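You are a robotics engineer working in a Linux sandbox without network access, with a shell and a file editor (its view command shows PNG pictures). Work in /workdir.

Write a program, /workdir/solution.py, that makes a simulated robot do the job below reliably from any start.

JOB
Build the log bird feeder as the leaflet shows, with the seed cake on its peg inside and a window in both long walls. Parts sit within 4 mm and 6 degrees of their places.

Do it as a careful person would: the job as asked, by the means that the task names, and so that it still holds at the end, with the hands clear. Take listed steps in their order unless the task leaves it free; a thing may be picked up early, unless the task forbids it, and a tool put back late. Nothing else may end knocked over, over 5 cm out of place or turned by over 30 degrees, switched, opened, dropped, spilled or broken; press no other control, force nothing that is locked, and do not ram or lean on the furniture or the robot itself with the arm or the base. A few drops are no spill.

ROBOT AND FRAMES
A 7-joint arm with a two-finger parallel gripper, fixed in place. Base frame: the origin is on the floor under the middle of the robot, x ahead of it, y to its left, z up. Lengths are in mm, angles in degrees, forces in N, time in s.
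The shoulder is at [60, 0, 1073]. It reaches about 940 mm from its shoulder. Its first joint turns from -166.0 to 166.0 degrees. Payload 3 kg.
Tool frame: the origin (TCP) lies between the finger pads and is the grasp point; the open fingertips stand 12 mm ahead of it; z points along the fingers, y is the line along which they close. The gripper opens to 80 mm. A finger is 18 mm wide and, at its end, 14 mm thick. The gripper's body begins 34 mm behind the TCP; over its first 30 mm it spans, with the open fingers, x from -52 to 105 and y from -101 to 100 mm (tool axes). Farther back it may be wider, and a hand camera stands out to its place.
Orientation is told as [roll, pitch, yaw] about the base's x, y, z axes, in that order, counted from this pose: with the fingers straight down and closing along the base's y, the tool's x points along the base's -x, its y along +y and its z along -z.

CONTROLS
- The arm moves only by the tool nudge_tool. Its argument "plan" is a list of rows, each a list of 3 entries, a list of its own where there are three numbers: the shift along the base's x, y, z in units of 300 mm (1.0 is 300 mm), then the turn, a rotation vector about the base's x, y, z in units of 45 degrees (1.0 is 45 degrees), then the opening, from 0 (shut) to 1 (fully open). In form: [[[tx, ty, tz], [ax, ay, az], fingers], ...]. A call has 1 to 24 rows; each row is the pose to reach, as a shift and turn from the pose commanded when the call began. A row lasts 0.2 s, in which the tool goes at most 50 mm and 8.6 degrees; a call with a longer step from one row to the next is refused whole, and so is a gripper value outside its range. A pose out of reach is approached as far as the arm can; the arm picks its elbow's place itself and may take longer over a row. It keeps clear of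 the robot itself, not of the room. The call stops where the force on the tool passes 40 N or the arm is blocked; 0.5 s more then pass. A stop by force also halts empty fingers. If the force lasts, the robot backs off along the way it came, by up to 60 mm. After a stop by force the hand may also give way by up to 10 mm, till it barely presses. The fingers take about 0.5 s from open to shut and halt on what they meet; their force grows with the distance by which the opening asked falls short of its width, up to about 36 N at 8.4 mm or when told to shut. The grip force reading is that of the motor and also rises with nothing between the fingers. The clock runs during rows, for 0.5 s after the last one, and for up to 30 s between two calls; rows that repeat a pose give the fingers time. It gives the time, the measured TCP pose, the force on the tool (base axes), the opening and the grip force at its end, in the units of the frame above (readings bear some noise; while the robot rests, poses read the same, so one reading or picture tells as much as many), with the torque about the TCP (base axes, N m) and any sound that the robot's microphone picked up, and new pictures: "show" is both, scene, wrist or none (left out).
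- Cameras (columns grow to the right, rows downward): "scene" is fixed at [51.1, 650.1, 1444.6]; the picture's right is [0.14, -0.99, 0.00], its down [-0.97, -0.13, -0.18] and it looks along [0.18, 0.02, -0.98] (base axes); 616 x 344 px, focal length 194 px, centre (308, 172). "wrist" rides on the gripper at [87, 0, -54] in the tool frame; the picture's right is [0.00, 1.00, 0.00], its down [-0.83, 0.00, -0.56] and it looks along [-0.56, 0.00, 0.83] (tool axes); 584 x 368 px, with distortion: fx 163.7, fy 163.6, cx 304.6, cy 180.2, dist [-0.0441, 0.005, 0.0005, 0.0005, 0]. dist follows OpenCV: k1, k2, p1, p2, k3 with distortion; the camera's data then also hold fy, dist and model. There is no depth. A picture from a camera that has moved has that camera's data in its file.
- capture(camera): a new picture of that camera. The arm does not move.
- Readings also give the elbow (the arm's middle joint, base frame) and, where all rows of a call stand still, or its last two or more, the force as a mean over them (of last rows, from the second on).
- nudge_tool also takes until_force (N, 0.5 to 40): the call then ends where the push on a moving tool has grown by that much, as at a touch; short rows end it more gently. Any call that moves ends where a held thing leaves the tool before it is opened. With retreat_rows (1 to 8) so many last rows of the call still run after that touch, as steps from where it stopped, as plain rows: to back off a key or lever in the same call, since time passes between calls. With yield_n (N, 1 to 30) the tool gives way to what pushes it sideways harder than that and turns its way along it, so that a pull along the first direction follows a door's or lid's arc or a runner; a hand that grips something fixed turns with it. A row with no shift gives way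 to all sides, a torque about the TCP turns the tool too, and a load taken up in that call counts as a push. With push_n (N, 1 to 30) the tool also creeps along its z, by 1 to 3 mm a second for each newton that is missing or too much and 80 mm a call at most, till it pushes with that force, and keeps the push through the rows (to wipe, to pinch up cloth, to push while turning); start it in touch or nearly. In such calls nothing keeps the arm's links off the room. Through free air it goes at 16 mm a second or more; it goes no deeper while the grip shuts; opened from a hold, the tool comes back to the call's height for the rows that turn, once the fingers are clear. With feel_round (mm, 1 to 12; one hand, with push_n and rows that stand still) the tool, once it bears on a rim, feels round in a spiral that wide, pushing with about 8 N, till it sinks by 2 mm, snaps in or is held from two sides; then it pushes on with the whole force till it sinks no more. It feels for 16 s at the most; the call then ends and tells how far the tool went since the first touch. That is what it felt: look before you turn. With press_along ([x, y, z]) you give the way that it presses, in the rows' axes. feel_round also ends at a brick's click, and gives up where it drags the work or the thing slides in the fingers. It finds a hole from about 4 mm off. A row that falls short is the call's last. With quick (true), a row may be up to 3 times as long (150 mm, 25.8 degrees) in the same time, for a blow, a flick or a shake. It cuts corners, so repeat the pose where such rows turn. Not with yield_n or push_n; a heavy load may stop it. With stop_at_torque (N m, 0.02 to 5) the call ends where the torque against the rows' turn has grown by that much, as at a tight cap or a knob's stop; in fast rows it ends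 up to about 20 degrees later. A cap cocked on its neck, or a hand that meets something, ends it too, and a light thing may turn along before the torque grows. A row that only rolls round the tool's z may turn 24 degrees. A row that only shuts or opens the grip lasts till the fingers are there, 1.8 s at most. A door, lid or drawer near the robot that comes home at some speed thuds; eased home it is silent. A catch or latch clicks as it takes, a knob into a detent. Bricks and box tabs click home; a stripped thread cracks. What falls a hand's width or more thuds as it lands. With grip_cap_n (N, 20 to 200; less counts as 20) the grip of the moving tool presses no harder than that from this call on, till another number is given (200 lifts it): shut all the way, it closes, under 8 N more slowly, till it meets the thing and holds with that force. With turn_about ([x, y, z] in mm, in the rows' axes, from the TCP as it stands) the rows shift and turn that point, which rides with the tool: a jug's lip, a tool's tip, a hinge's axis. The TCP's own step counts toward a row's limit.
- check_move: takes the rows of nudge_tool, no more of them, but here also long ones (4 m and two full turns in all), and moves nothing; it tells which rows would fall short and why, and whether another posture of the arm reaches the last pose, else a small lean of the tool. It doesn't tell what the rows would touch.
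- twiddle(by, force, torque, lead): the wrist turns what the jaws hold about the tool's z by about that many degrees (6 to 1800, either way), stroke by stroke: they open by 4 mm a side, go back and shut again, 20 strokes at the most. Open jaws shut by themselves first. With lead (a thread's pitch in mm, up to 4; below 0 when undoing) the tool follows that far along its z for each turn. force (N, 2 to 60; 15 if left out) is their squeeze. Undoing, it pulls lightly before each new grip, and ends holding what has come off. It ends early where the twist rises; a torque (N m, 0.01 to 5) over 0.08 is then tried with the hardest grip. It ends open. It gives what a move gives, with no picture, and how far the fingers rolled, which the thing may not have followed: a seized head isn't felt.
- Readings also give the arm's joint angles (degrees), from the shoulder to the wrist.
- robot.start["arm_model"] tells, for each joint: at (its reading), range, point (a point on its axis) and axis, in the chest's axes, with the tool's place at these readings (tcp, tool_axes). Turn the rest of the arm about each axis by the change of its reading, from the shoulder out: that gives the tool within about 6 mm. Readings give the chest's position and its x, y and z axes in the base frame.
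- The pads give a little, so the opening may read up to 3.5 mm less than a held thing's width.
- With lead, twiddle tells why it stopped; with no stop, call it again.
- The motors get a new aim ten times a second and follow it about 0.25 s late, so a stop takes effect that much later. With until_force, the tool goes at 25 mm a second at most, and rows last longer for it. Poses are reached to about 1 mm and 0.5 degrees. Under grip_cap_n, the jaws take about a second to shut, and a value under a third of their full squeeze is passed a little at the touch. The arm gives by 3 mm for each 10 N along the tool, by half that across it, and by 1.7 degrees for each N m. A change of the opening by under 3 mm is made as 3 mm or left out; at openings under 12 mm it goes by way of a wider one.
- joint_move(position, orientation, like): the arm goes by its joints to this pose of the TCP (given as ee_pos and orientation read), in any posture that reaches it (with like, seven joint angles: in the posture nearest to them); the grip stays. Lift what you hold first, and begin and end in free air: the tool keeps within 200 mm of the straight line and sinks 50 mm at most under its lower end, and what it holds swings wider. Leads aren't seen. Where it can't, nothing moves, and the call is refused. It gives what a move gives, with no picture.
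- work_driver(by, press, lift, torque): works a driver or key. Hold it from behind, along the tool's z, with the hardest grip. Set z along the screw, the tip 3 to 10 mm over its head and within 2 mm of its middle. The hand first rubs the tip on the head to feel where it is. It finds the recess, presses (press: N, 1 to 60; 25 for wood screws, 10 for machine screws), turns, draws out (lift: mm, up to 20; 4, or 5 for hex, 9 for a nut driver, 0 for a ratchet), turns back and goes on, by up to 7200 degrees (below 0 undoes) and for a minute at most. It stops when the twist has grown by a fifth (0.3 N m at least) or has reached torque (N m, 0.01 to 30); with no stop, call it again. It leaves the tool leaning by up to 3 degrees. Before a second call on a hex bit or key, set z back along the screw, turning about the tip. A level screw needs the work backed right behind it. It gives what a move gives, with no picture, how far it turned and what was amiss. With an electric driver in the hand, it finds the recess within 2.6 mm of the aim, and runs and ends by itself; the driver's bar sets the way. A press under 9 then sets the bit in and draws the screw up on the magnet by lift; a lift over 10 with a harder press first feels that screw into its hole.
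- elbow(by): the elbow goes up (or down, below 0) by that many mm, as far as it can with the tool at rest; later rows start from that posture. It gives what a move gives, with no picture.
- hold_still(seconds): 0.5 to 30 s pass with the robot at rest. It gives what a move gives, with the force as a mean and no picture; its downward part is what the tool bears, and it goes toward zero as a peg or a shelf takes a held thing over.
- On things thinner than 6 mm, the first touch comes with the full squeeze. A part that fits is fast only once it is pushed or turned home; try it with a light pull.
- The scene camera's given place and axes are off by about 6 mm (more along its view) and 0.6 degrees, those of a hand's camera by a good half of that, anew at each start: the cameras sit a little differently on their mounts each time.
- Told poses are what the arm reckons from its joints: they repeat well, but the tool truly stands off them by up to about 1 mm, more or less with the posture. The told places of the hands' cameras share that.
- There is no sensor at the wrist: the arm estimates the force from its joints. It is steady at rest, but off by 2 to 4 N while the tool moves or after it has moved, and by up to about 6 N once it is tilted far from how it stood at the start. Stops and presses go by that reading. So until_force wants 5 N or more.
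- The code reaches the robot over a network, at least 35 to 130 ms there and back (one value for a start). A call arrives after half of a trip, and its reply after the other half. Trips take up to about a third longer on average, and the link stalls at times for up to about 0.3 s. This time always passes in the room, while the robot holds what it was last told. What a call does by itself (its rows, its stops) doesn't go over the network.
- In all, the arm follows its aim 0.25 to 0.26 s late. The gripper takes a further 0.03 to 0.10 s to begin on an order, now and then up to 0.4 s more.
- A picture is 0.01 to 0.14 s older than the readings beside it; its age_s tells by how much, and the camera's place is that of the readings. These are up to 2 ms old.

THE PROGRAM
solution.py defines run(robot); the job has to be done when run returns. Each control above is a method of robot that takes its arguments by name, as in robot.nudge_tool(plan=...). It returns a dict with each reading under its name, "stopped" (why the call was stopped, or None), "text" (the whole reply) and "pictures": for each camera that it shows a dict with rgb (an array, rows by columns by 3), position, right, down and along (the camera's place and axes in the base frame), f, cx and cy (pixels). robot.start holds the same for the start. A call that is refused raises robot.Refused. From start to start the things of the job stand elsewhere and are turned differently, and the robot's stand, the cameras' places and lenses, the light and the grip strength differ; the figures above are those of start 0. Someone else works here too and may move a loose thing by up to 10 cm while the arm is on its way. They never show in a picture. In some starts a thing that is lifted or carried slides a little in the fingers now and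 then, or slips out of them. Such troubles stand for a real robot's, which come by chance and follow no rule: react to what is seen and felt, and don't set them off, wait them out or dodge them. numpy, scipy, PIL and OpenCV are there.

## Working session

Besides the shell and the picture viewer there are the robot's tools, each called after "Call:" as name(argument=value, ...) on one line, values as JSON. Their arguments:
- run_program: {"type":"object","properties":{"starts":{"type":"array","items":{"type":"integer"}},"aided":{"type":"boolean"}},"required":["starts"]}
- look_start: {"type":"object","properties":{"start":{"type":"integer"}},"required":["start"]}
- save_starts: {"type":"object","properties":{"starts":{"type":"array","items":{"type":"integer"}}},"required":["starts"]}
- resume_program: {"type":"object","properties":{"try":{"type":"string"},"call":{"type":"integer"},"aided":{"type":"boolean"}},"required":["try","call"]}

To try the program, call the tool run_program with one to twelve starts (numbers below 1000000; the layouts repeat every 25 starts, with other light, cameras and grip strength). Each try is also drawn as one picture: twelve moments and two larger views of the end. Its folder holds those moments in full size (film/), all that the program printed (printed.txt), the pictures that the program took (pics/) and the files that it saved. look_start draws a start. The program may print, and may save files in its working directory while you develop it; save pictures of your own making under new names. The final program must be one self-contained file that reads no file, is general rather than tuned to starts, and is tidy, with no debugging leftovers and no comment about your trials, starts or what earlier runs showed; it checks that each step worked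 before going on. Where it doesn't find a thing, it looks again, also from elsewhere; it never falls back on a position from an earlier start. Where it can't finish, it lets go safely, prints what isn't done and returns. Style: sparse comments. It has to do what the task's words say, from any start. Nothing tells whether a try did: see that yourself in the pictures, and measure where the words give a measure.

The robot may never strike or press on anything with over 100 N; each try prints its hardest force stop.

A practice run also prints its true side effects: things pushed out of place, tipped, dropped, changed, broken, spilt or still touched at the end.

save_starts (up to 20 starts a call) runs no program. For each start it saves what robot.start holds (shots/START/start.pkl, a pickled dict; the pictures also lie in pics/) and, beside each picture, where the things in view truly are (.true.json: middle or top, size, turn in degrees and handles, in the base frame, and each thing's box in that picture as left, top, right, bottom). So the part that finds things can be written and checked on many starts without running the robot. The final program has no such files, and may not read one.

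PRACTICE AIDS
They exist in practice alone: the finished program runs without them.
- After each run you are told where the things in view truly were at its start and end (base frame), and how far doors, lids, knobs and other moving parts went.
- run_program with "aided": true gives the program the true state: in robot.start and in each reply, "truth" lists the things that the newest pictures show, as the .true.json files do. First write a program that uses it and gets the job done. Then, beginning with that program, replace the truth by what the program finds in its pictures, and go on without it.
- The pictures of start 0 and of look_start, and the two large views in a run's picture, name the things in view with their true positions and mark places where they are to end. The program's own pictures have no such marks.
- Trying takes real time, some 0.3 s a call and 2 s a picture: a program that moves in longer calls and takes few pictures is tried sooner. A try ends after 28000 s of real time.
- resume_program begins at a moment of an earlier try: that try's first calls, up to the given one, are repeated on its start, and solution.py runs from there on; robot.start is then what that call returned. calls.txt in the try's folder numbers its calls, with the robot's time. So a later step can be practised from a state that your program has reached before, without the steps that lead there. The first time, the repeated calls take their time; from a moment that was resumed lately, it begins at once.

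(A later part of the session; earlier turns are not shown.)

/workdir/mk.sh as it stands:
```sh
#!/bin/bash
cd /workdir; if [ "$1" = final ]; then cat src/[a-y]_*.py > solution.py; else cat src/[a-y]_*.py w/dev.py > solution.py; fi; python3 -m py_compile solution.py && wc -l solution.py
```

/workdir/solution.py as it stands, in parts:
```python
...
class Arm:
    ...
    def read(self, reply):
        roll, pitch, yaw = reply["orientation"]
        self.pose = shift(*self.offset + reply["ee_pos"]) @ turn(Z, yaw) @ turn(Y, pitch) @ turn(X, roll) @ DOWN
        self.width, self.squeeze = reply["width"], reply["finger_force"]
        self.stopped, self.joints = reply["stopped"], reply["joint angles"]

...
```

```bash
cd /workdir/runs; awk '$1>=157 && $1<=260' 060_start580/log.txt | grep -vE " ring | down |slot|house True|seat " | cut -c1-175 | head -60; grep -c "NOT FIRM" 060_*/log.txt | tr '\n' ' '; grep -h "NOT FIRM\|NOT SEATED\|CHECK again" 060_*/log.txt | cut -c1-140
```

```text
 157  277  560    spotted 4 (260, 0.4, (0, 25, 60, 95)) [('notch-up log', array([186., 860., 753.]), 0.6, array([-0.,  0.,  1.]), False)]
 157  277  560   SEARCHED [('notch-up log', array([186., 860., 753.]), 0.6, array([-0.,  0.,  1.]), False)] missing []
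 157  277  560   PICK FAILED 79.6
 165  306  580 pick notch-up log [186. 860. 753.] c40.5 at [-45.   0.  27.] dir [ 0.16  0.37 -0.91] close [ 0.07 -0.93 -0.37] open 37
 167  313  585   there True notch-up log 0.58 [-1.07  0.16 -0.    0.   -0.    0.05]
 167  313  585   there True notch-down log 0.60 [-1.18  0.2   0.   -0.   -0.    0.04]
 171  319  591   grip 0.0 14.7
 172  321  592   BACK OFF [ 0.19 -4.11 -5.23  0.49 -0.06  0.12] 37.1
 173  322  593   SEARCH [] [185.28 860.13 752.63]
 175  326  596    spotted 1 (260, 0.55, (0,)) []
 175  326  596   SEARCHED [] missing []
 175  326  596   PICK FAILED 79.9
 183  334  607 pick notch-up log [185. 860. 753.] c41.2 at [-45.   0.  27.] dir [ 0.16  0.37 -0.91] close [-0.07  0.93  0.37] open 37
 185  338  612   there False notch-up log 0.58 [ 0.  0.  0.  0. -0.  0.]
 185  338  612   BACK OFF [ -9.19  20.78 -50.81   0.11  -0.29  -0.08] 36.9
 186  339  613   SEARCH [('notch-up log', 1)] [185.28 860.13 752.63]
 188  342  616    spotted 1 (260, 0.55, (0,)) [('notch-up log', array([187., 871., 753.]), 0.64, array([-0.,  0.,  1.]), False)]
 188  342  616   SEARCHED [('notch-up log', array([187., 871., 753.]), 0.64, array([-0.,  0.,  1.]), False)] missing []
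 188  342  616   PICK FAILED 79.9
 196  350  646   DRAG notch-up log [186.55 870.78 752.63] [ 36.88 -47.33   0.  ] at [ 96. 877. 768.] dir [ 0.24  0.6  -0.77] close [0.95 0.03 0.32]
 198  368  656   there True notch-up log 0.68 [-1.01 -0.05 -0.    0.    0.    0.05]
 206  396  674   there True notch-up log 0.45 [ 3.93  1.59  0.    0.   -0.   -2.32]
 206  396  674   DRAGGED (array([ 12.3, -11.1,  -0. ]), array([ 0.  ,  0.  , 32.61])) True
 214  405  685 pick notch-up log [199. 860. 753.] c14.0 at [-36.  -0.  22.] dir [ 0.34  0.14 -0.93] close [ 0.05 -0.99 -0.13] open 45
 216  412  690   there True notch-up log 0.72 [ 1.22  0.59 -0.    0.   -0.    0.01]
 219  417  693   grip 17.6 21.2
 220  418  694 STOP stopped in row 3: the held thing left the tool; the commanded pose is now the measured one [171.1, 836.5, 792.3] [0.9, -1.0, -1.3] 0.0
 221  419  695   SEARCH [('notch-up log', 1)] [196.46 863.07 781.62]
 223  424  700    spotted 1 (260, 0.55, (0,)) [('notch-up log', array([197., 864., 753.]), 0.61, array([-0.,  0.,  1.]), False)]
 223  424  700   SEARCHED [('notch-up log', array([197., 864., 753.]), 0.61, array([-0.,  0.,  1.]), False)] missing []
 223  424  700   PICK FAILED 79.7
 235  438  717 pick notch-up log [197. 864. 753.] c14.1 at [-36.  -0.  22.] dir [ 0.34  0.14 -0.93] close [ 0.05 -0.99 -0.13] open 45
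 237  444  722   there True notch-up log 0.65 [-1.48  0.92 -0.    0.   -0.    0.  ]
 240  449  726   grip 17.6 21.5
 244  457  737   held 0.54 [-0.16 -0.46 -0.01 -1.45  0.24 -0.61] w 17.6
 246  458  739   held 0.50 [-0.09 -0.13  0.09 -0.26 -0.15 -0.07] w 17.6
 248  460  742   insert from [-0.25 -0.24  9.21 -0.01 -0.    0.17]
 249  462  744   inserted -0.4
 253  466  748   seated 0.62 [ 0.12 -0.43 -0.01 -0.    0.   -0.13]
 253  466  748 === STEP 3 short log
 253  466  750 pick short log [ 73. 562. 753.] c1.3 at [ 0.  0. 20.] dir [ 0.  0. -1.] close [ 0. -1.  0.] open 40
 255  473  755   there True short log 0.82 [-0.21  0.39 -0.    0.   -0.   -0.12]
 258  478  758   grip 17.3 21.1
060_start575/log.txt:0 060_start576/log.txt:0 060_start577/log.txt:0 060_start578/log.txt:0 060_start579/log.txt:0 060_start580/log.txt:0 060_start581/log.txt:0 060_start582/log.txt:0 060_start583/log.txt:0 060_start584/log.txt:0 060_start585/log.txt:0 060_start586/log.txt:0 
```

```bash
cd /workdir; cp -r src bak/src_ctx13d; ./mk.sh final; python3 -m py_compile solution.py && echo compiled; python3 -m pyflakes solution.py 2>&1 | head; grep -nE "open\(|pickle|/workdir|truth|import os|import sys|print\(" solution.py; grep -n "#" solution.py | grep -v -- "------" | cut -c1-170; awk 'length>150' solution.py | wc -l; python3 - <<'EOF'
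import ast,re
s=open('/workdir/solution.py').read(); t=ast.parse(s)
names=[n.name for n in ast.walk(t) if isinstance(n,(ast.FunctionDef,ast.ClassDef))]+[x.id for n in t.body if isinstance(n,ast.Assign) for g in n.targets for x in ast.walk(g) if isinstance(x,ast.Name)]
print('unused:',[n for n in set(names) if len(re.findall(r'\b'+n+r'\b',s))<2])
EOF
md5sum solution.py
```

```text
1974 solution.py
compiled
python3.13: No module named pyflakes
1970:        print("The bird feeder is built.")
1973:        print(f"Stopped: {reason}. Not built in: {', '.join(left) or 'nothing'}.")
210:# Each part has x along its length and its origin under its middle; the floor's is under the cake's peg.
459:# Hue and its tolerance, then the ranges of saturation and of brightness, all relative to the table's mat.
465:HOUSE, FOUND, SURE = 0.2, 0.3, 0.55  # the least evidence for the house, for a part, and for a part beyond doubt
873:# Each step has a kind, its places on the floor and the step that it rests on.
879:# How wide each kind is in the fingers, how far from its middle it rests, how deep its seat is, and how high it may read when home.
887:# The peg or post by which a part is turned up from its side: where and at what angle it is pinched, and its width.
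931:UPRIGHT = 0.55  # the least downward share of the fingers' direction
1356:SWEEP = (-75, 110)  # farther round, the robot's body is in the arm's way
1357:# How far a part may sink, tip, swivel and shift lengthwise in the fingers.
1361:SOFT_GRIP = (56, 50.2, 47.0)  # openings that ease the fingers onto the cake, to about 2 N
1386:    # ---- getting about
1442:    # ---- finding things
1648:    # ---- handling
1828:        # A roof half hides the house from the camera, unless the hand stands back.
0
unused: []
050379b04c88ecd6d2f735600460b64d  solution.py
```

Call:
run_program(starts=[587,588,589,590,591,592,593,594,595,596,597,598])

```text
start 587: the program ran to its end; ended at 611 s after 396 calls; force stops 0; side effects: none; picture: runs/061_start587/film.png
truly, at the start (base frame, mm): 
truly, at the end (base frame, mm): feeder floor middle [592.0, 187.0, 758.0], turned 40.0 degrees; short log middle [537.0, 162.0, 817.0], turned -50.0 degrees; short log middle [538.0, 162.0, 793.0], turned -51.0 degrees; window log middle [554.0, 233.0, 780.0], turned 39.0 degrees; short log middle [627.0, 236.0, 793.0], turned 129.0 degrees; window log middle [554.0, 233.0, 805.0], turned 40.0 degrees; short log middle [537.0, 162.0, 768.0], turned -51.0 degrees; gable middle [554.0, 233.0, 842.0], turned -140.0 degrees; roof half middle [630.0, 238.0, 854.0], turned 40.0 degrees; gable middle [610.0, 165.0, 842.0], turned 40.0 degrees; roof half middle [534.0, 159.0, 854.0], turned -140.0 degrees; ridge beam middle [581.0, 199.0, 866.0], turned -50.0 degrees; leaflet middle [765.0, 396.0, 873.0], turned -45.0 degrees
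The bird feeder is built.

start 588: the program ran to its end; ended at 578 s after 372 calls; force stops 0; side effects: none; picture: runs/061_start588/film.png
truly, at the start (base frame, mm): feeder floor middle [547.0, 390.0, 758.0], turned 135.0 degrees; seed cake middle [482.0, 245.0, 752.0], turned -165.0 degrees; short log middle [28.0, 625.0, 752.0], turned 36.0 degrees; short log middle [79.0, 530.0, 752.0], turned 17.0 degrees; window log middle [201.0, 772.0, 752.0], turned -154.0 degrees; window log middle [223.0, 664.0, 752.0], turned 27.0 degrees; short log middle [347.0, 193.0, 752.0], turned -23.0 degrees; short log middle [200.0, 438.0, 752.0], turned 34.0 degrees; window log middle [226.0, 559.0, 752.0], turned 46.0 degrees; window log middle [311.0, 572.0, 752.0], turned 56.0 degrees; short log middle [247.0, 408.0, 752.0], turned 49.0 degrees; short log middle [272.0, 371.0, 752.0], turned 45.0 degrees; gable middle [378.0, 523.0, 764.0], turned 62.0 degrees; roof half middle [679.0, 277.0, 750.0], turned -43.0 degrees; gable middle [360.0, 382.0, 764.0], turned 50.0 degrees; roof half middle [773.0, 152.0, 750.0], turned 150.0 degrees
truly, at the end (base frame, mm): feeder floor middle [547.0, 389.0, 758.0], turned 135.0 degrees; gable middle [566.0, 410.0, 842.0], turned 135.0 degrees; roof half middle [580.0, 335.0, 854.0], turned -44.0 degrees; gable middle [505.0, 347.0, 842.0], turned 135.0 degrees; roof half middle [492.0, 422.0, 854.0], turned 135.0 degrees; ridge beam middle [536.0, 378.0, 866.0], turned -134.0 degrees; leaflet middle [626.0, 645.0, 873.0], turned -41.0 degrees
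The bird feeder is built.

start 589: the program ran to its end; ended at 592 s after 369 calls; force stops 0; side effects: none; picture: runs/061_start589/film.png
truly, at the start (base frame, mm): feeder floor middle [675.0, 10.0, 758.0], turned -90.0 degrees; seed cake middle [816.0, -54.0, 752.0], turned -51.0 degrees; short log middle [555.0, 430.0, 752.0], turned 0.0 degrees; short log middle [536.0, 504.0, 752.0], turned 35.0 degrees; window log middle [780.0, 498.0, 752.0], turned 73.0 degrees; window log middle [781.0, 388.0, 752.0], turned 0.0 degrees; short log middle [522.0, 354.0, 752.0], turned -32.0 degrees; short log middle [559.0, 278.0, 752.0], turned -2.0 degrees; window log middle [714.0, 335.0, 752.0], turned -5.0 degrees; window log middle [745.0, 274.0, 752.0], turned 8.0 degrees; short log middle [539.0, 221.0, 752.0], turned 9.0 degrees; short log middle [514.0, 7.0, 752.0], turned -63.0 degrees; gable middle [783.0, 221.0, 764.0], turned 5.0 degrees; roof half middle [758.0, -192.0, 750.0], turned -94.0 degrees; gable middle [690.0, 147.0, 764.0], turned 11.0 degrees; roof half middle [614.0, -380.0, 750.0], turned -104.0 degrees
truly, at the end (base frame, mm): feeder floor middle [675.0, 10.0, 758.0], turned -90.0 degrees; window log middle [647.0, 9.0, 780.0], turned 90.0 degrees; window log middle [735.0, 10.0, 780.0], turned 90.0 degrees; short log middle [690.0, 68.0, 768.0], turned -180.0 degrees; gable middle [735.0, 9.0, 842.0], turned 90.0 degrees; roof half middle [691.0, -53.0, 854.0], turned -90.0 degrees; gable middle [646.0, 9.0, 842.0], turned 90.0 degrees; roof half middle [690.0, 71.0, 854.0], turned 90.0 degrees; ridge beam middle [691.0, 9.0, 866.0], turned -180.0 degrees; perch middle [602.0, 10.0, 773.0], turned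 -90.0 degrees; leaflet middle [964.0, -43.0, 873.0], turned -90.0 degrees
The bird feeder is built.

start 590: the program ran to its end; ended at 580 s after 379 calls; force stops 0; side effects: none; picture: runs/061_start590/film.png
truly, at the start (base frame, mm): feeder floor middle [386.0, 460.0, 758.0], turned 42.0 degrees; seed cake middle [323.0, 263.0, 752.0], turned -34.0 degrees; short log middle [-118.0, 644.0, 752.0], turned 176.0 degrees; short log middle [-28.0, 564.0, 752.0], turned 25.0 degrees; window log middle [72.0, 833.0, 752.0], turned -4.0 degrees; window log middle [145.0, 756.0, 752.0], turned 46.0 degrees; short log middle [85.0, 461.0, 752.0], turned 60.0 degrees; short log middle [23.0, 525.0, 752.0], turned 43.0 degrees; window log middle [136.0, 652.0, 752.0], turned 49.0 degrees; window log middle [249.0, 676.0, 752.0], turned 45.0 degrees; short log middle [217.0, 352.0, 752.0], turned -52.0 degrees; short log middle [161.0, 447.0, 752.0], turned -137.0 degrees; gable middle [233.0, 609.0, 764.0], turned 44.0 degrees; roof half middle [521.0, 329.0, 750.0], turned -34.0 degrees; gable middle [309.0, 620.0, 764.0], turned 51.0 degrees; roof half middle [609.0, 160.0, 750.0], turned -163.0 degrees
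truly, at the end (base frame, mm): feeder floor middle [386.0, 460.0, 758.0], turned 42.0 degrees; gable middle [347.0, 504.0, 842.0], turned 42.0 degrees; roof half middle [423.0, 512.0, 854.0], turned 42.0 degrees; gable middle [406.0, 438.0, 842.0], turned 42.0 degrees; roof half middle [330.0, 430.0, 854.0], turned -138.0 degrees; ridge beam middle [377.0, 471.0, 866.0], turned -48.0 degrees; leaflet middle [627.0, 565.0, 873.0], turned -47.0 degrees
The bird feeder is built.

start 591: the program ran to its end; ended at 601 s after 375 calls; force stops 0; side effects: none; picture: runs/061_start591/film.png
truly, at the start (base frame, mm): 
truly, at the end (base frame, mm): feeder floor middle [402.0, 329.0, 758.0], turned 123.0 degrees; gable middle [427.0, 346.0, 842.0], turned 123.0 degrees; roof half middle [423.0, 269.0, 854.0], turned -57.0 degrees; gable middle [353.0, 297.0, 842.0], turned 123.0 degrees; roof half middle [356.0, 373.0, 854.0], turned 122.0 degrees; ridge beam middle [390.0, 321.0, 866.0], turned -147.0 degrees; perch middle [463.0, 369.0, 773.0], turned -57.0 degrees
The bird feeder is built.

start 592: the program ran to its end; ended at 631 s after 408 calls; force stops 0; side effects: none; picture: runs/061_start592/film.png
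truly, at the start (base frame, mm): 
truly, at the end (base frame, mm): feeder floor middle [450.0, 438.0, 758.0], turned -43.0 degrees; gable middle [430.0, 417.0, 842.0], turned 137.0 degrees; roof half middle [506.0, 407.0, 854.0], turned -43.0 degrees; gable middle [490.0, 481.0, 842.0], turned 137.0 degrees; roof half middle [415.0, 491.0, 854.0], turned 137.0 degrees; ridge beam middle [460.0, 449.0, 866.0], turned -133.0 degrees; leaflet middle [680.0, 603.0, 873.0], turned -42.0 degrees
The bird feeder is built.

start 593: the program ran to its end; ended at 593 s after 376 calls; force stops 0; side effects: none; picture: runs/061_start593/film.png
truly, at the start (base frame, mm): 
truly, at the end (base frame, mm): feeder floor middle [424.0, 526.0, 758.0], turned 153.0 degrees; window log middle [397.0, 475.0, 780.0], turned 153.0 degrees; window log middle [397.0, 475.0, 805.0], turned 152.0 degrees; gable middle [396.0, 475.0, 842.0], turned 153.0 degrees; roof half middle [472.0, 486.0, 854.0], turned -27.0 degrees; gable middle [437.0, 553.0, 842.0], turned 153.0 degrees; roof half middle [362.0, 542.0, 854.0], turned 152.0 degrees; ridge beam middle [417.0, 514.0, 866.0], turned -118.0 degrees; leaflet middle [559.0, 735.0, 873.0], turned -45.0 degrees
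The bird feeder is built.

start 594: the program ran to its end; ended at 625 s after 387 calls; force stops 0; side effects: none; picture: runs/061_start594/film.png
truly, at the start (base frame, mm): 
truly, at the end (base frame, mm): feeder floor middle [511.0, 460.0, 758.0], turned -48.0 degrees; window log middle [490.0, 441.0, 780.0], turned 132.0 degrees; window log middle [556.0, 500.0, 780.0], turned 132.0 degrees; short log middle [484.0, 514.0, 768.0], turned 42.0 degrees; short log middle [561.0, 427.0, 768.0], turned 42.0 degrees; gable middle [555.0, 500.0, 842.0], turned 132.0 degrees; roof half middle [564.0, 424.0, 854.0], turned -48.0 degrees; gable middle [490.0, 441.0, 842.0], turned -48.0 degrees; roof half middle [481.0, 516.0, 854.0], turned 132.0 degrees; ridge beam middle [523.0, 471.0, 866.0], turned -138.0 degrees; perch middle [457.0, 411.0, 773.0], turned 132.0 degrees; leaflet middle [712.0, 732.0, 873.0], turned -47.0 degrees
The bird feeder is built.

start 595: the program ran to its end; ended at 594 s after 384 calls; force stops 0; side effects: none; picture: runs/061_start595/film.png
truly, at the start (base frame, mm): feeder floor middle [475.0, 324.0, 758.0], turned 79.0 degrees; seed cake middle [551.0, 144.0, 752.0], turned -57.0 degrees; short log middle [37.0, 468.0, 752.0], turned -45.0 degrees; short log middle [112.0, 561.0, 752.0], turned 58.0 degrees; window log middle [287.0, 766.0, 752.0], turned -54.0 degrees; window log middle [172.0, 684.0, 752.0], turned -57.0 degrees; short log middle [162.0, 482.0, 752.0], turned 45.0 degrees; short log middle [206.0, 439.0, 752.0], turned 48.0 degrees; window log middle [269.0, 615.0, 752.0], turned 40.0 degrees; window log middle [300.0, 584.0, 752.0], turned 44.0 degrees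; short log middle [235.0, 408.0, 752.0], turned 45.0 degrees; short log middle [303.0, 252.0, 752.0], turned -33.0 degrees; gable middle [353.0, 539.0, 764.0], turned 44.0 degrees; roof half middle [681.0, 225.0, 750.0], turned 135.0 degrees; gable middle [335.0, 435.0, 764.0], turned 55.0 degrees; roof half middle [814.0, 147.0, 750.0], turned -25.0 degrees
truly, at the end (base frame, mm): feeder floor middle [475.0, 324.0, 758.0], turned 79.0 degrees; gable middle [417.0, 335.0, 842.0], turned 79.0 degrees; roof half middle [449.0, 265.0, 854.0], turned -101.0 degrees; gable middle [504.0, 318.0, 842.0], turned 79.0 degrees; roof half middle [472.0, 387.0, 854.0], turned 79.0 degrees; ridge beam middle [460.0, 326.0, 866.0], turned -11.0 degrees; leaflet middle [691.0, 558.0, 873.0], turned -58.0 degrees
The bird feeder is built.

start 596: the program ran to its end; ended at 674 s after 403 calls; force stops 0; side effects: none; picture: runs/061_start596/film.png
truly, at the start (base frame, mm): 
truly, at the end (base frame, mm): feeder floor middle [494.0, 446.0, 758.0], turned -39.0 degrees; short log middle [458.0, 494.0, 817.0], turned -129.0 degrees; window log middle [476.0, 424.0, 780.0], turned 141.0 degrees; short log middle [548.0, 421.0, 793.0], turned 51.0 degrees; window log middle [476.0, 424.0, 805.0], turned 141.0 degrees; short log middle [548.0, 421.0, 768.0], turned -129.0 degrees; gable middle [531.0, 492.0, 842.0], turned 141.0 degrees; roof half middle [455.0, 497.0, 854.0], turned 141.0 degrees; gable middle [476.0, 424.0, 842.0], turned 141.0 degrees; roof half middle [551.0, 418.0, 854.0], turned -39.0 degrees; ridge beam middle [504.0, 458.0, 866.0], turned -128.0 degrees; perch middle [448.0, 389.0, 773.0], turned -39.0 degrees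; leaflet middle [757.0, 663.0, 873.0], turned -43.0 degrees
The bird feeder is built.

start 597: the program ran to its end; ended at 623 s after 385 calls; force stops 0; side effects: none; picture: runs/061_start597/film.png
truly, at the start (base frame, mm): feeder floor middle [594.0, 148.0, 758.0], turned -148.0 degrees; seed cake middle [688.0, -36.0, 752.0], turned 112.0 degrees; short log middle [244.0, 430.0, 752.0], turned 43.0 degrees; short log middle [210.0, 476.0, 752.0], turned -153.0 degrees; window log middle [381.0, 648.0, 752.0], turned 57.0 degrees; window log middle [264.0, 396.0, 752.0], turned 46.0 degrees; short log middle [258.0, 305.0, 752.0], turned 43.0 degrees; short log middle [313.0, 254.0, 752.0], turned 29.0 degrees; window log middle [384.0, 442.0, 752.0], turned 33.0 degrees; window log middle [439.0, 399.0, 752.0], turned 47.0 degrees; short log middle [393.0, 192.0, 752.0], turned 17.0 degrees; short log middle [450.0, 53.0, 752.0], turned 107.0 degrees; gable middle [473.0, 358.0, 764.0], turned 44.0 degrees; roof half middle [787.0, 32.0, 750.0], turned 56.0 degrees; gable middle [508.0, 318.0, 764.0], turned 40.0 degrees; roof half middle [918.0, -71.0, 750.0], turned 140.0 degrees
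truly, at the end (base frame, mm): feeder floor middle [594.0, 148.0, 758.0], turned -148.0 degrees; window log middle [580.0, 173.0, 780.0], turned 32.0 degrees; window log middle [627.0, 98.0, 780.0], turned 32.0 degrees; short log middle [652.0, 166.0, 793.0], turned 122.0 degrees; short log middle [652.0, 166.0, 768.0], turned 122.0 degrees; short log middle [554.0, 105.0, 768.0], turned 122.0 degrees; gable middle [579.0, 174.0, 842.0], turned 32.0 degrees; roof half middle [655.0, 169.0, 854.0], turned 32.0 degrees; gable middle [625.0, 99.0, 842.0], turned 32.0 degrees; roof half middle [550.0, 103.0, 854.0], turned -148.0 degrees; ridge beam middle [602.0, 136.0, 866.0], turned -58.0 degrees; leaflet middle [682.0, 443.0, 873.0], turned -47.0 degrees
The bird feeder is built.

start 598: the program ran to its end; ended at 597 s after 393 calls; force stops 0; side effects: none; picture: runs/061_start598/film.png
truly, at the start (base frame, mm): feeder floor middle [519.0, 113.0, 758.0], turned 89.0 degrees; seed cake middle [349.0, 208.0, 752.0], turned 79.0 degrees; short log middle [409.0, 545.0, 752.0], turned 88.0 degrees; short log middle [348.0, 571.0, 752.0], turned 79.0 degrees; window log middle [770.0, 506.0, 752.0], turned 28.0 degrees; window log middle [580.0, 513.0, 752.0], turned 22.0 degrees; short log middle [397.0, 416.0, 752.0], turned 0.0 degrees; short log middle [411.0, 359.0, 752.0], turned 0.0 degrees; window log middle [594.0, 415.0, 752.0], turned -2.0 degrees; window log middle [588.0, 374.0, 752.0], turned 0.0 degrees; short log middle [421.0, 323.0, 752.0], turned 1.0 degrees; short log middle [406.0, 268.0, 752.0], turned -1.0 degrees; gable middle [599.0, 329.0, 764.0], turned 4.0 degrees; roof half middle [616.0, -87.0, 750.0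], turned -91.0 degrees; gable middle [586.0, 252.0, 764.0], turned 9.0 degrees; roof half middle [619.0, -253.0, 750.0], turned 41.0 degrees
truly, at the end (base frame, mm): feeder floor middle [519.0, 113.0, 758.0], turned 89.0 degrees; short log middle [503.0, 55.0, 768.0], turned -1.0 degrees; gable middle [548.0, 113.0, 842.0], turned 89.0 degrees; roof half middle [504.0, 51.0, 854.0], turned -91.0 degrees; gable middle [460.0, 114.0, 842.0], turned 89.0 degrees; roof half middle [506.0, 175.0, 854.0], turned 89.0 degrees; ridge beam middle [504.0, 113.0, 866.0], turned 180.0 degrees; leaflet middle [820.0, 120.0, 873.0], turned -91.0 degrees
The bird feeder is built.
```

```bash
cd /workdir; md5sum solution.py; ls runs | tail -15; ls runs/061_start587; for d in runs/061_*; do echo $d $(wc -l < $d/calls.txt) left:$(grep -c "left the tool" $d/calls.txt) thud:$(grep -ci "thud" $d/calls.txt); done; head -20 runs/061_start587/calls.txt
```

```text
050379b04c88ecd6d2f735600460b64d  solution.py
060_start584
060_start585
060_start586
061_start587
061_start588
061_start589
061_start590
061_start591
061_start592
061_start593
061_start594
061_start595
061_start596
061_start597
061_start598
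calls.txt
film
film.png
pics
printed.txt
solution.py
runs/061_start587 396 left:0 thud:0
runs/061_start588 372 left:0 thud:0
runs/061_start589 369 left:0 thud:0
runs/061_start590 379 left:0 thud:0
runs/061_start591 375 left:0 thud:0
runs/061_start592 408 left:0 thud:0
runs/061_start593 376 left:0 thud:0
runs/061_start594 387 left:0 thud:0
runs/061_start595 384 left:0 thud:0
runs/061_start596 403 left:0 thud:0
runs/061_start597 385 left:0 thud:0
runs/061_start598 393 left:0 thud:0
1 3.2 s nudge_tool
2 3.2 s capture
3 4.9 s nudge_tool
4 4.9 s capture
5 6.5 s nudge_tool
6 6.5 s capture
7 8.2 s nudge_tool
8 8.3 s capture
9 10.0 s nudge_tool
10 10.1 s capture
11 11.8 s nudge_tool
12 11.8 s capture
13 24.4 s nudge_tool
14 25.1 s nudge_tool
15 26.1 s joint_move
16 30.7 s nudge_tool
17 30.7 s capture
18 32.5 s nudge_tool
19 32.5 s capture
20 35.1 s nudge_tool
```

```bash
cd /workdir; for d in runs/061_*; do echo "== $d"; cat $d/printed.txt | head -20; ls $d/film | tr '\n' ' '; echo; ls $d/pics | wc -l; done | head -80; python3 -c "
from PIL import Image
print(Image.open('runs/061_start587/film.png').size)"; ls runs/061_start587/pics | tail -8
```

```text
== runs/061_start587
The bird feeder is built.
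00_0s.png 01_31s.png 02_55s.png 03_101s.png 04_143s.png 05_180s.png 06_226s.png 07_283s.png 08_351s.png 09_415s.png 10_515s.png 11_611s.png 
218
== runs/061_start588
The bird feeder is built.
00_0s.png 01_27s.png 02_45s.png 03_92s.png 04_134s.png 05_180s.png 06_212s.png 07_264s.png 08_330s.png 09_411s.png 10_488s.png 11_578s.png 
202
== runs/061_start589
The bird feeder is built.
00_0s.png 01_29s.png 02_54s.png 03_95s.png 04_140s.png 05_175s.png 06_216s.png 07_275s.png 08_341s.png 09_403s.png 10_499s.png 11_592s.png 
200
== runs/061_start590
The bird feeder is built.
00_0s.png 01_29s.png 02_52s.png 03_103s.png 04_147s.png 05_175s.png 06_225s.png 07_264s.png 08_327s.png 09_407s.png 10_479s.png 11_580s.png 
202
== runs/061_start591
The bird feeder is built.
00_0s.png 01_28s.png 02_51s.png 03_92s.png 04_134s.png 05_167s.png 06_216s.png 07_277s.png 08_342s.png 09_403s.png 10_499s.png 11_601s.png 
198
== runs/061_start592
The bird feeder is built.
00_0s.png 01_28s.png 02_52s.png 03_100s.png 04_140s.png 05_180s.png 06_210s.png 07_269s.png 08_336s.png 09_421s.png 10_526s.png 11_631s.png 
224
== runs/061_start593
The bird feeder is built.
00_0s.png 01_28s.png 02_49s.png 03_101s.png 04_138s.png 05_172s.png 06_208s.png 07_256s.png 08_320s.png 09_396s.png 10_499s.png 11_593s.png 
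208
== runs/061_start594
The bird feeder is built.
00_0s.png 01_34s.png 02_57s.png 03_101s.png 04_146s.png 05_185s.png 06_231s.png 07_288s.png 08_361s.png 09_425s.png 10_529s.png 11_625s.png 
212
== runs/061_start595
The bird feeder is built.
00_0s.png 01_29s.png 02_54s.png 03_101s.png 04_140s.png 05_177s.png 06_210s.png 07_263s.png 08_328s.png 09_405s.png 10_502s.png 11_594s.png 
208
== runs/061_start596
The bird feeder is built.
00_0s.png 01_29s.png 02_56s.png 03_102s.png 04_149s.png 05_187s.png 06_221s.png 07_290s.png 08_361s.png 09_448s.png 10_561s.png 11_674s.png 
212
== runs/061_start597
The bird feeder is built.
00_0s.png 01_29s.png 02_48s.png 03_96s.png 04_148s.png 05_190s.png 06_228s.png 07_285s.png 08_353s.png 09_438s.png 10_514s.png 11_623s.png 
200
== runs/061_start598
The bird feeder is built.
00_0s.png 01_29s.png 02_46s.png 03_90s.png 04_135s.png 05_177s.png 06_214s.png 07_267s.png 08_334s.png 09_417s.png 10_492s.png 11_597s.png 
214
(1280, 1000)
429_wrist.json
429_wrist.png
432_wrist.json
432_wrist.png
434_wrist.json
434_wrist.png
436_wrist.json
436_wrist.png
```

View /workdir/runs/061_start587/film.png

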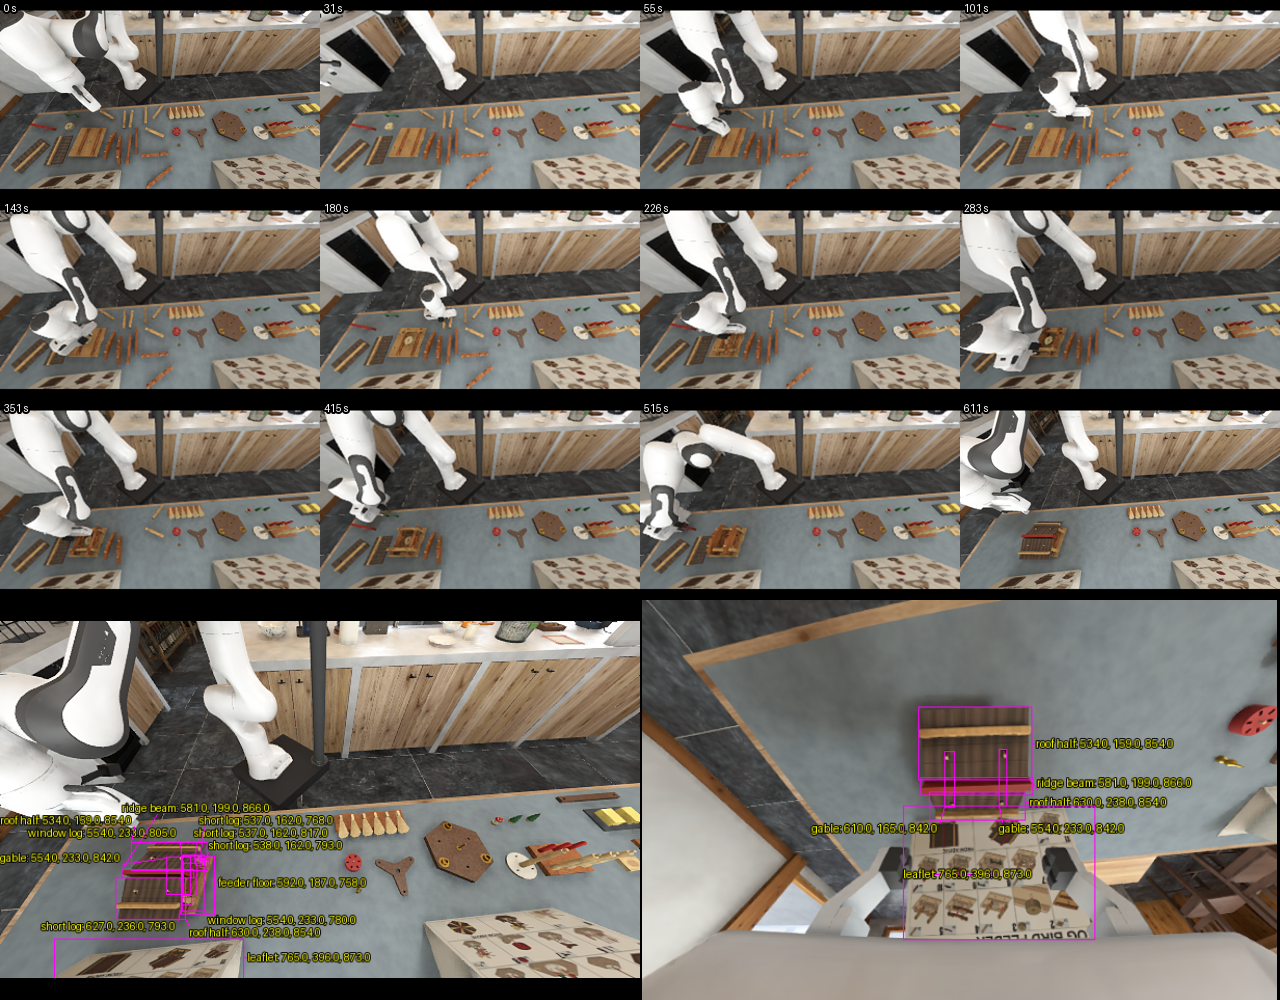

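```bash
cd /workdir; ls runs/061_start587/pics | grep png | tr '\n' ' '; echo; tail -40 runs/061_start587/calls.txt; grep -n "def inspect\|def final\|def verify\|def check\|def finish\|def run\b\|def run(" solution.py; sed -n '/^def run/,$p' solution.py
```

```text
000_scene.png 000_wrist.png 002_wrist.png 004_wrist.png 007_wrist.png 009_wrist.png 011_wrist.png 014_wrist.png 021_wrist.png 023_wrist.png 025_wrist.png 028_wrist.png 030_wrist.png 032_wrist.png 035_wrist.png 038_wrist.png 040_wrist.png 043_wrist.png 045_wrist.png 048_wrist.png 051_wrist.png 053_wrist.png 055_wrist.png 058_wrist.png 060_wrist.png 062_wrist.png 065_wrist.png 067_wrist.png 069_wrist.png 072_wrist.png 082_wrist.png 084_wrist.png 085_wrist.png 094_wrist.png 096_wrist.png 104_wrist.png 106_wrist.png 114_wrist.png 116_wrist.png 123_wrist.png 125_wrist.png 133_wrist.png 136_wrist.png 143_wrist.png 146_wrist.png 148_wrist.png 155_wrist.png 157_wrist.png 164_wrist.png 167_wrist.png 173_wrist.png 175_wrist.png 183_wrist.png 185_wrist.png 192_wrist.png 194_wrist.png 202_wrist.png 204_wrist.png 212_wrist.png 214_wrist.png 221_wrist.png 224_wrist.png 230_wrist.png 232_wrist.png 240_wrist.png 242_wrist.png 248_wrist.png 250_wrist.png 258_wrist.png 260_wrist.png 266_wrist.png 269_wrist.png 276_wrist.png 278_wrist.png 286_wrist.png 288_wrist.png 297_wrist.png 302_wrist.png 309_wrist.png 311_wrist.png 318_wrist.png 321_wrist.png 326_wrist.png 328_wrist.png 333_wrist.png 335_wrist.png 342_wrist.png 344_wrist.png 351_wrist.png 353_wrist.png 360_wrist.png 362_wrist.png 371_wrist.png 373_wrist.png 380_wrist.png 382_wrist.png 389_wrist.png 391_wrist.png 398_wrist.png 400_wrist.png 407_wrist.png 409_wrist.png 413_wrist.png 420_wrist.png 422_wrist.png 429_wrist.png 432_wrist.png 434_wrist.png 436_wrist.png 
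357 543.0 s nudge_tool
358 547.4 s nudge_tool
359 547.4 s capture
360 548.5 s nudge_tool
361 548.6 s capture
362 553.0 s nudge_tool
363 554.0 s nudge_tool
364 557.4 s nudge_tool
365 558.3 s nudge_tool
366 559.7 s nudge_tool
367 562.2 s nudge_tool
368 562.3 s capture
369 565.3 s nudge_tool
370 565.4 s capture
371 571.3 s nudge_tool
372 572.6 s nudge_tool
373 572.6 s capture
374 573.4 s nudge_tool
375 575.8 s nudge_tool
376 577.1 s nudge_tool
377 578.3 s nudge_tool
378 583.7 s nudge_tool
379 585.4 s nudge_tool
380 585.5 s capture
381 586.5 s nudge_tool
382 586.6 s capture
383 589.6 s nudge_tool
384 590.6 s nudge_tool
385 594.3 s nudge_tool
386 595.0 s nudge_tool
387 596.2 s nudge_tool
388 598.8 s nudge_tool
389 598.8 s capture
390 601.6 s nudge_tool
391 601.7 s capture
392 604.6 s nudge_tool
393 604.6 s capture
394 609.6 s nudge_tool
395 609.6 s capture
396 611.0 s nudge_tool
1302:    def run(self, poses, **options):
1866:    def check_seat(self, part, view):
1935:    def inspect(self):
1965:def run(robot):
def run(robot):
    builder = Builder(robot)
    try:
        builder.survey()
        builder.build()
        print("The bird feeder is built.")
    except Exception as reason:
        left = [f"{count} x {STEPS[step][0]}" for step, count in builder.unfinished().items()]
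        print(f"Stopped: {reason}. Not built in: {', '.join(left) or 'nothing'}.")
    builder.withdraw()
```

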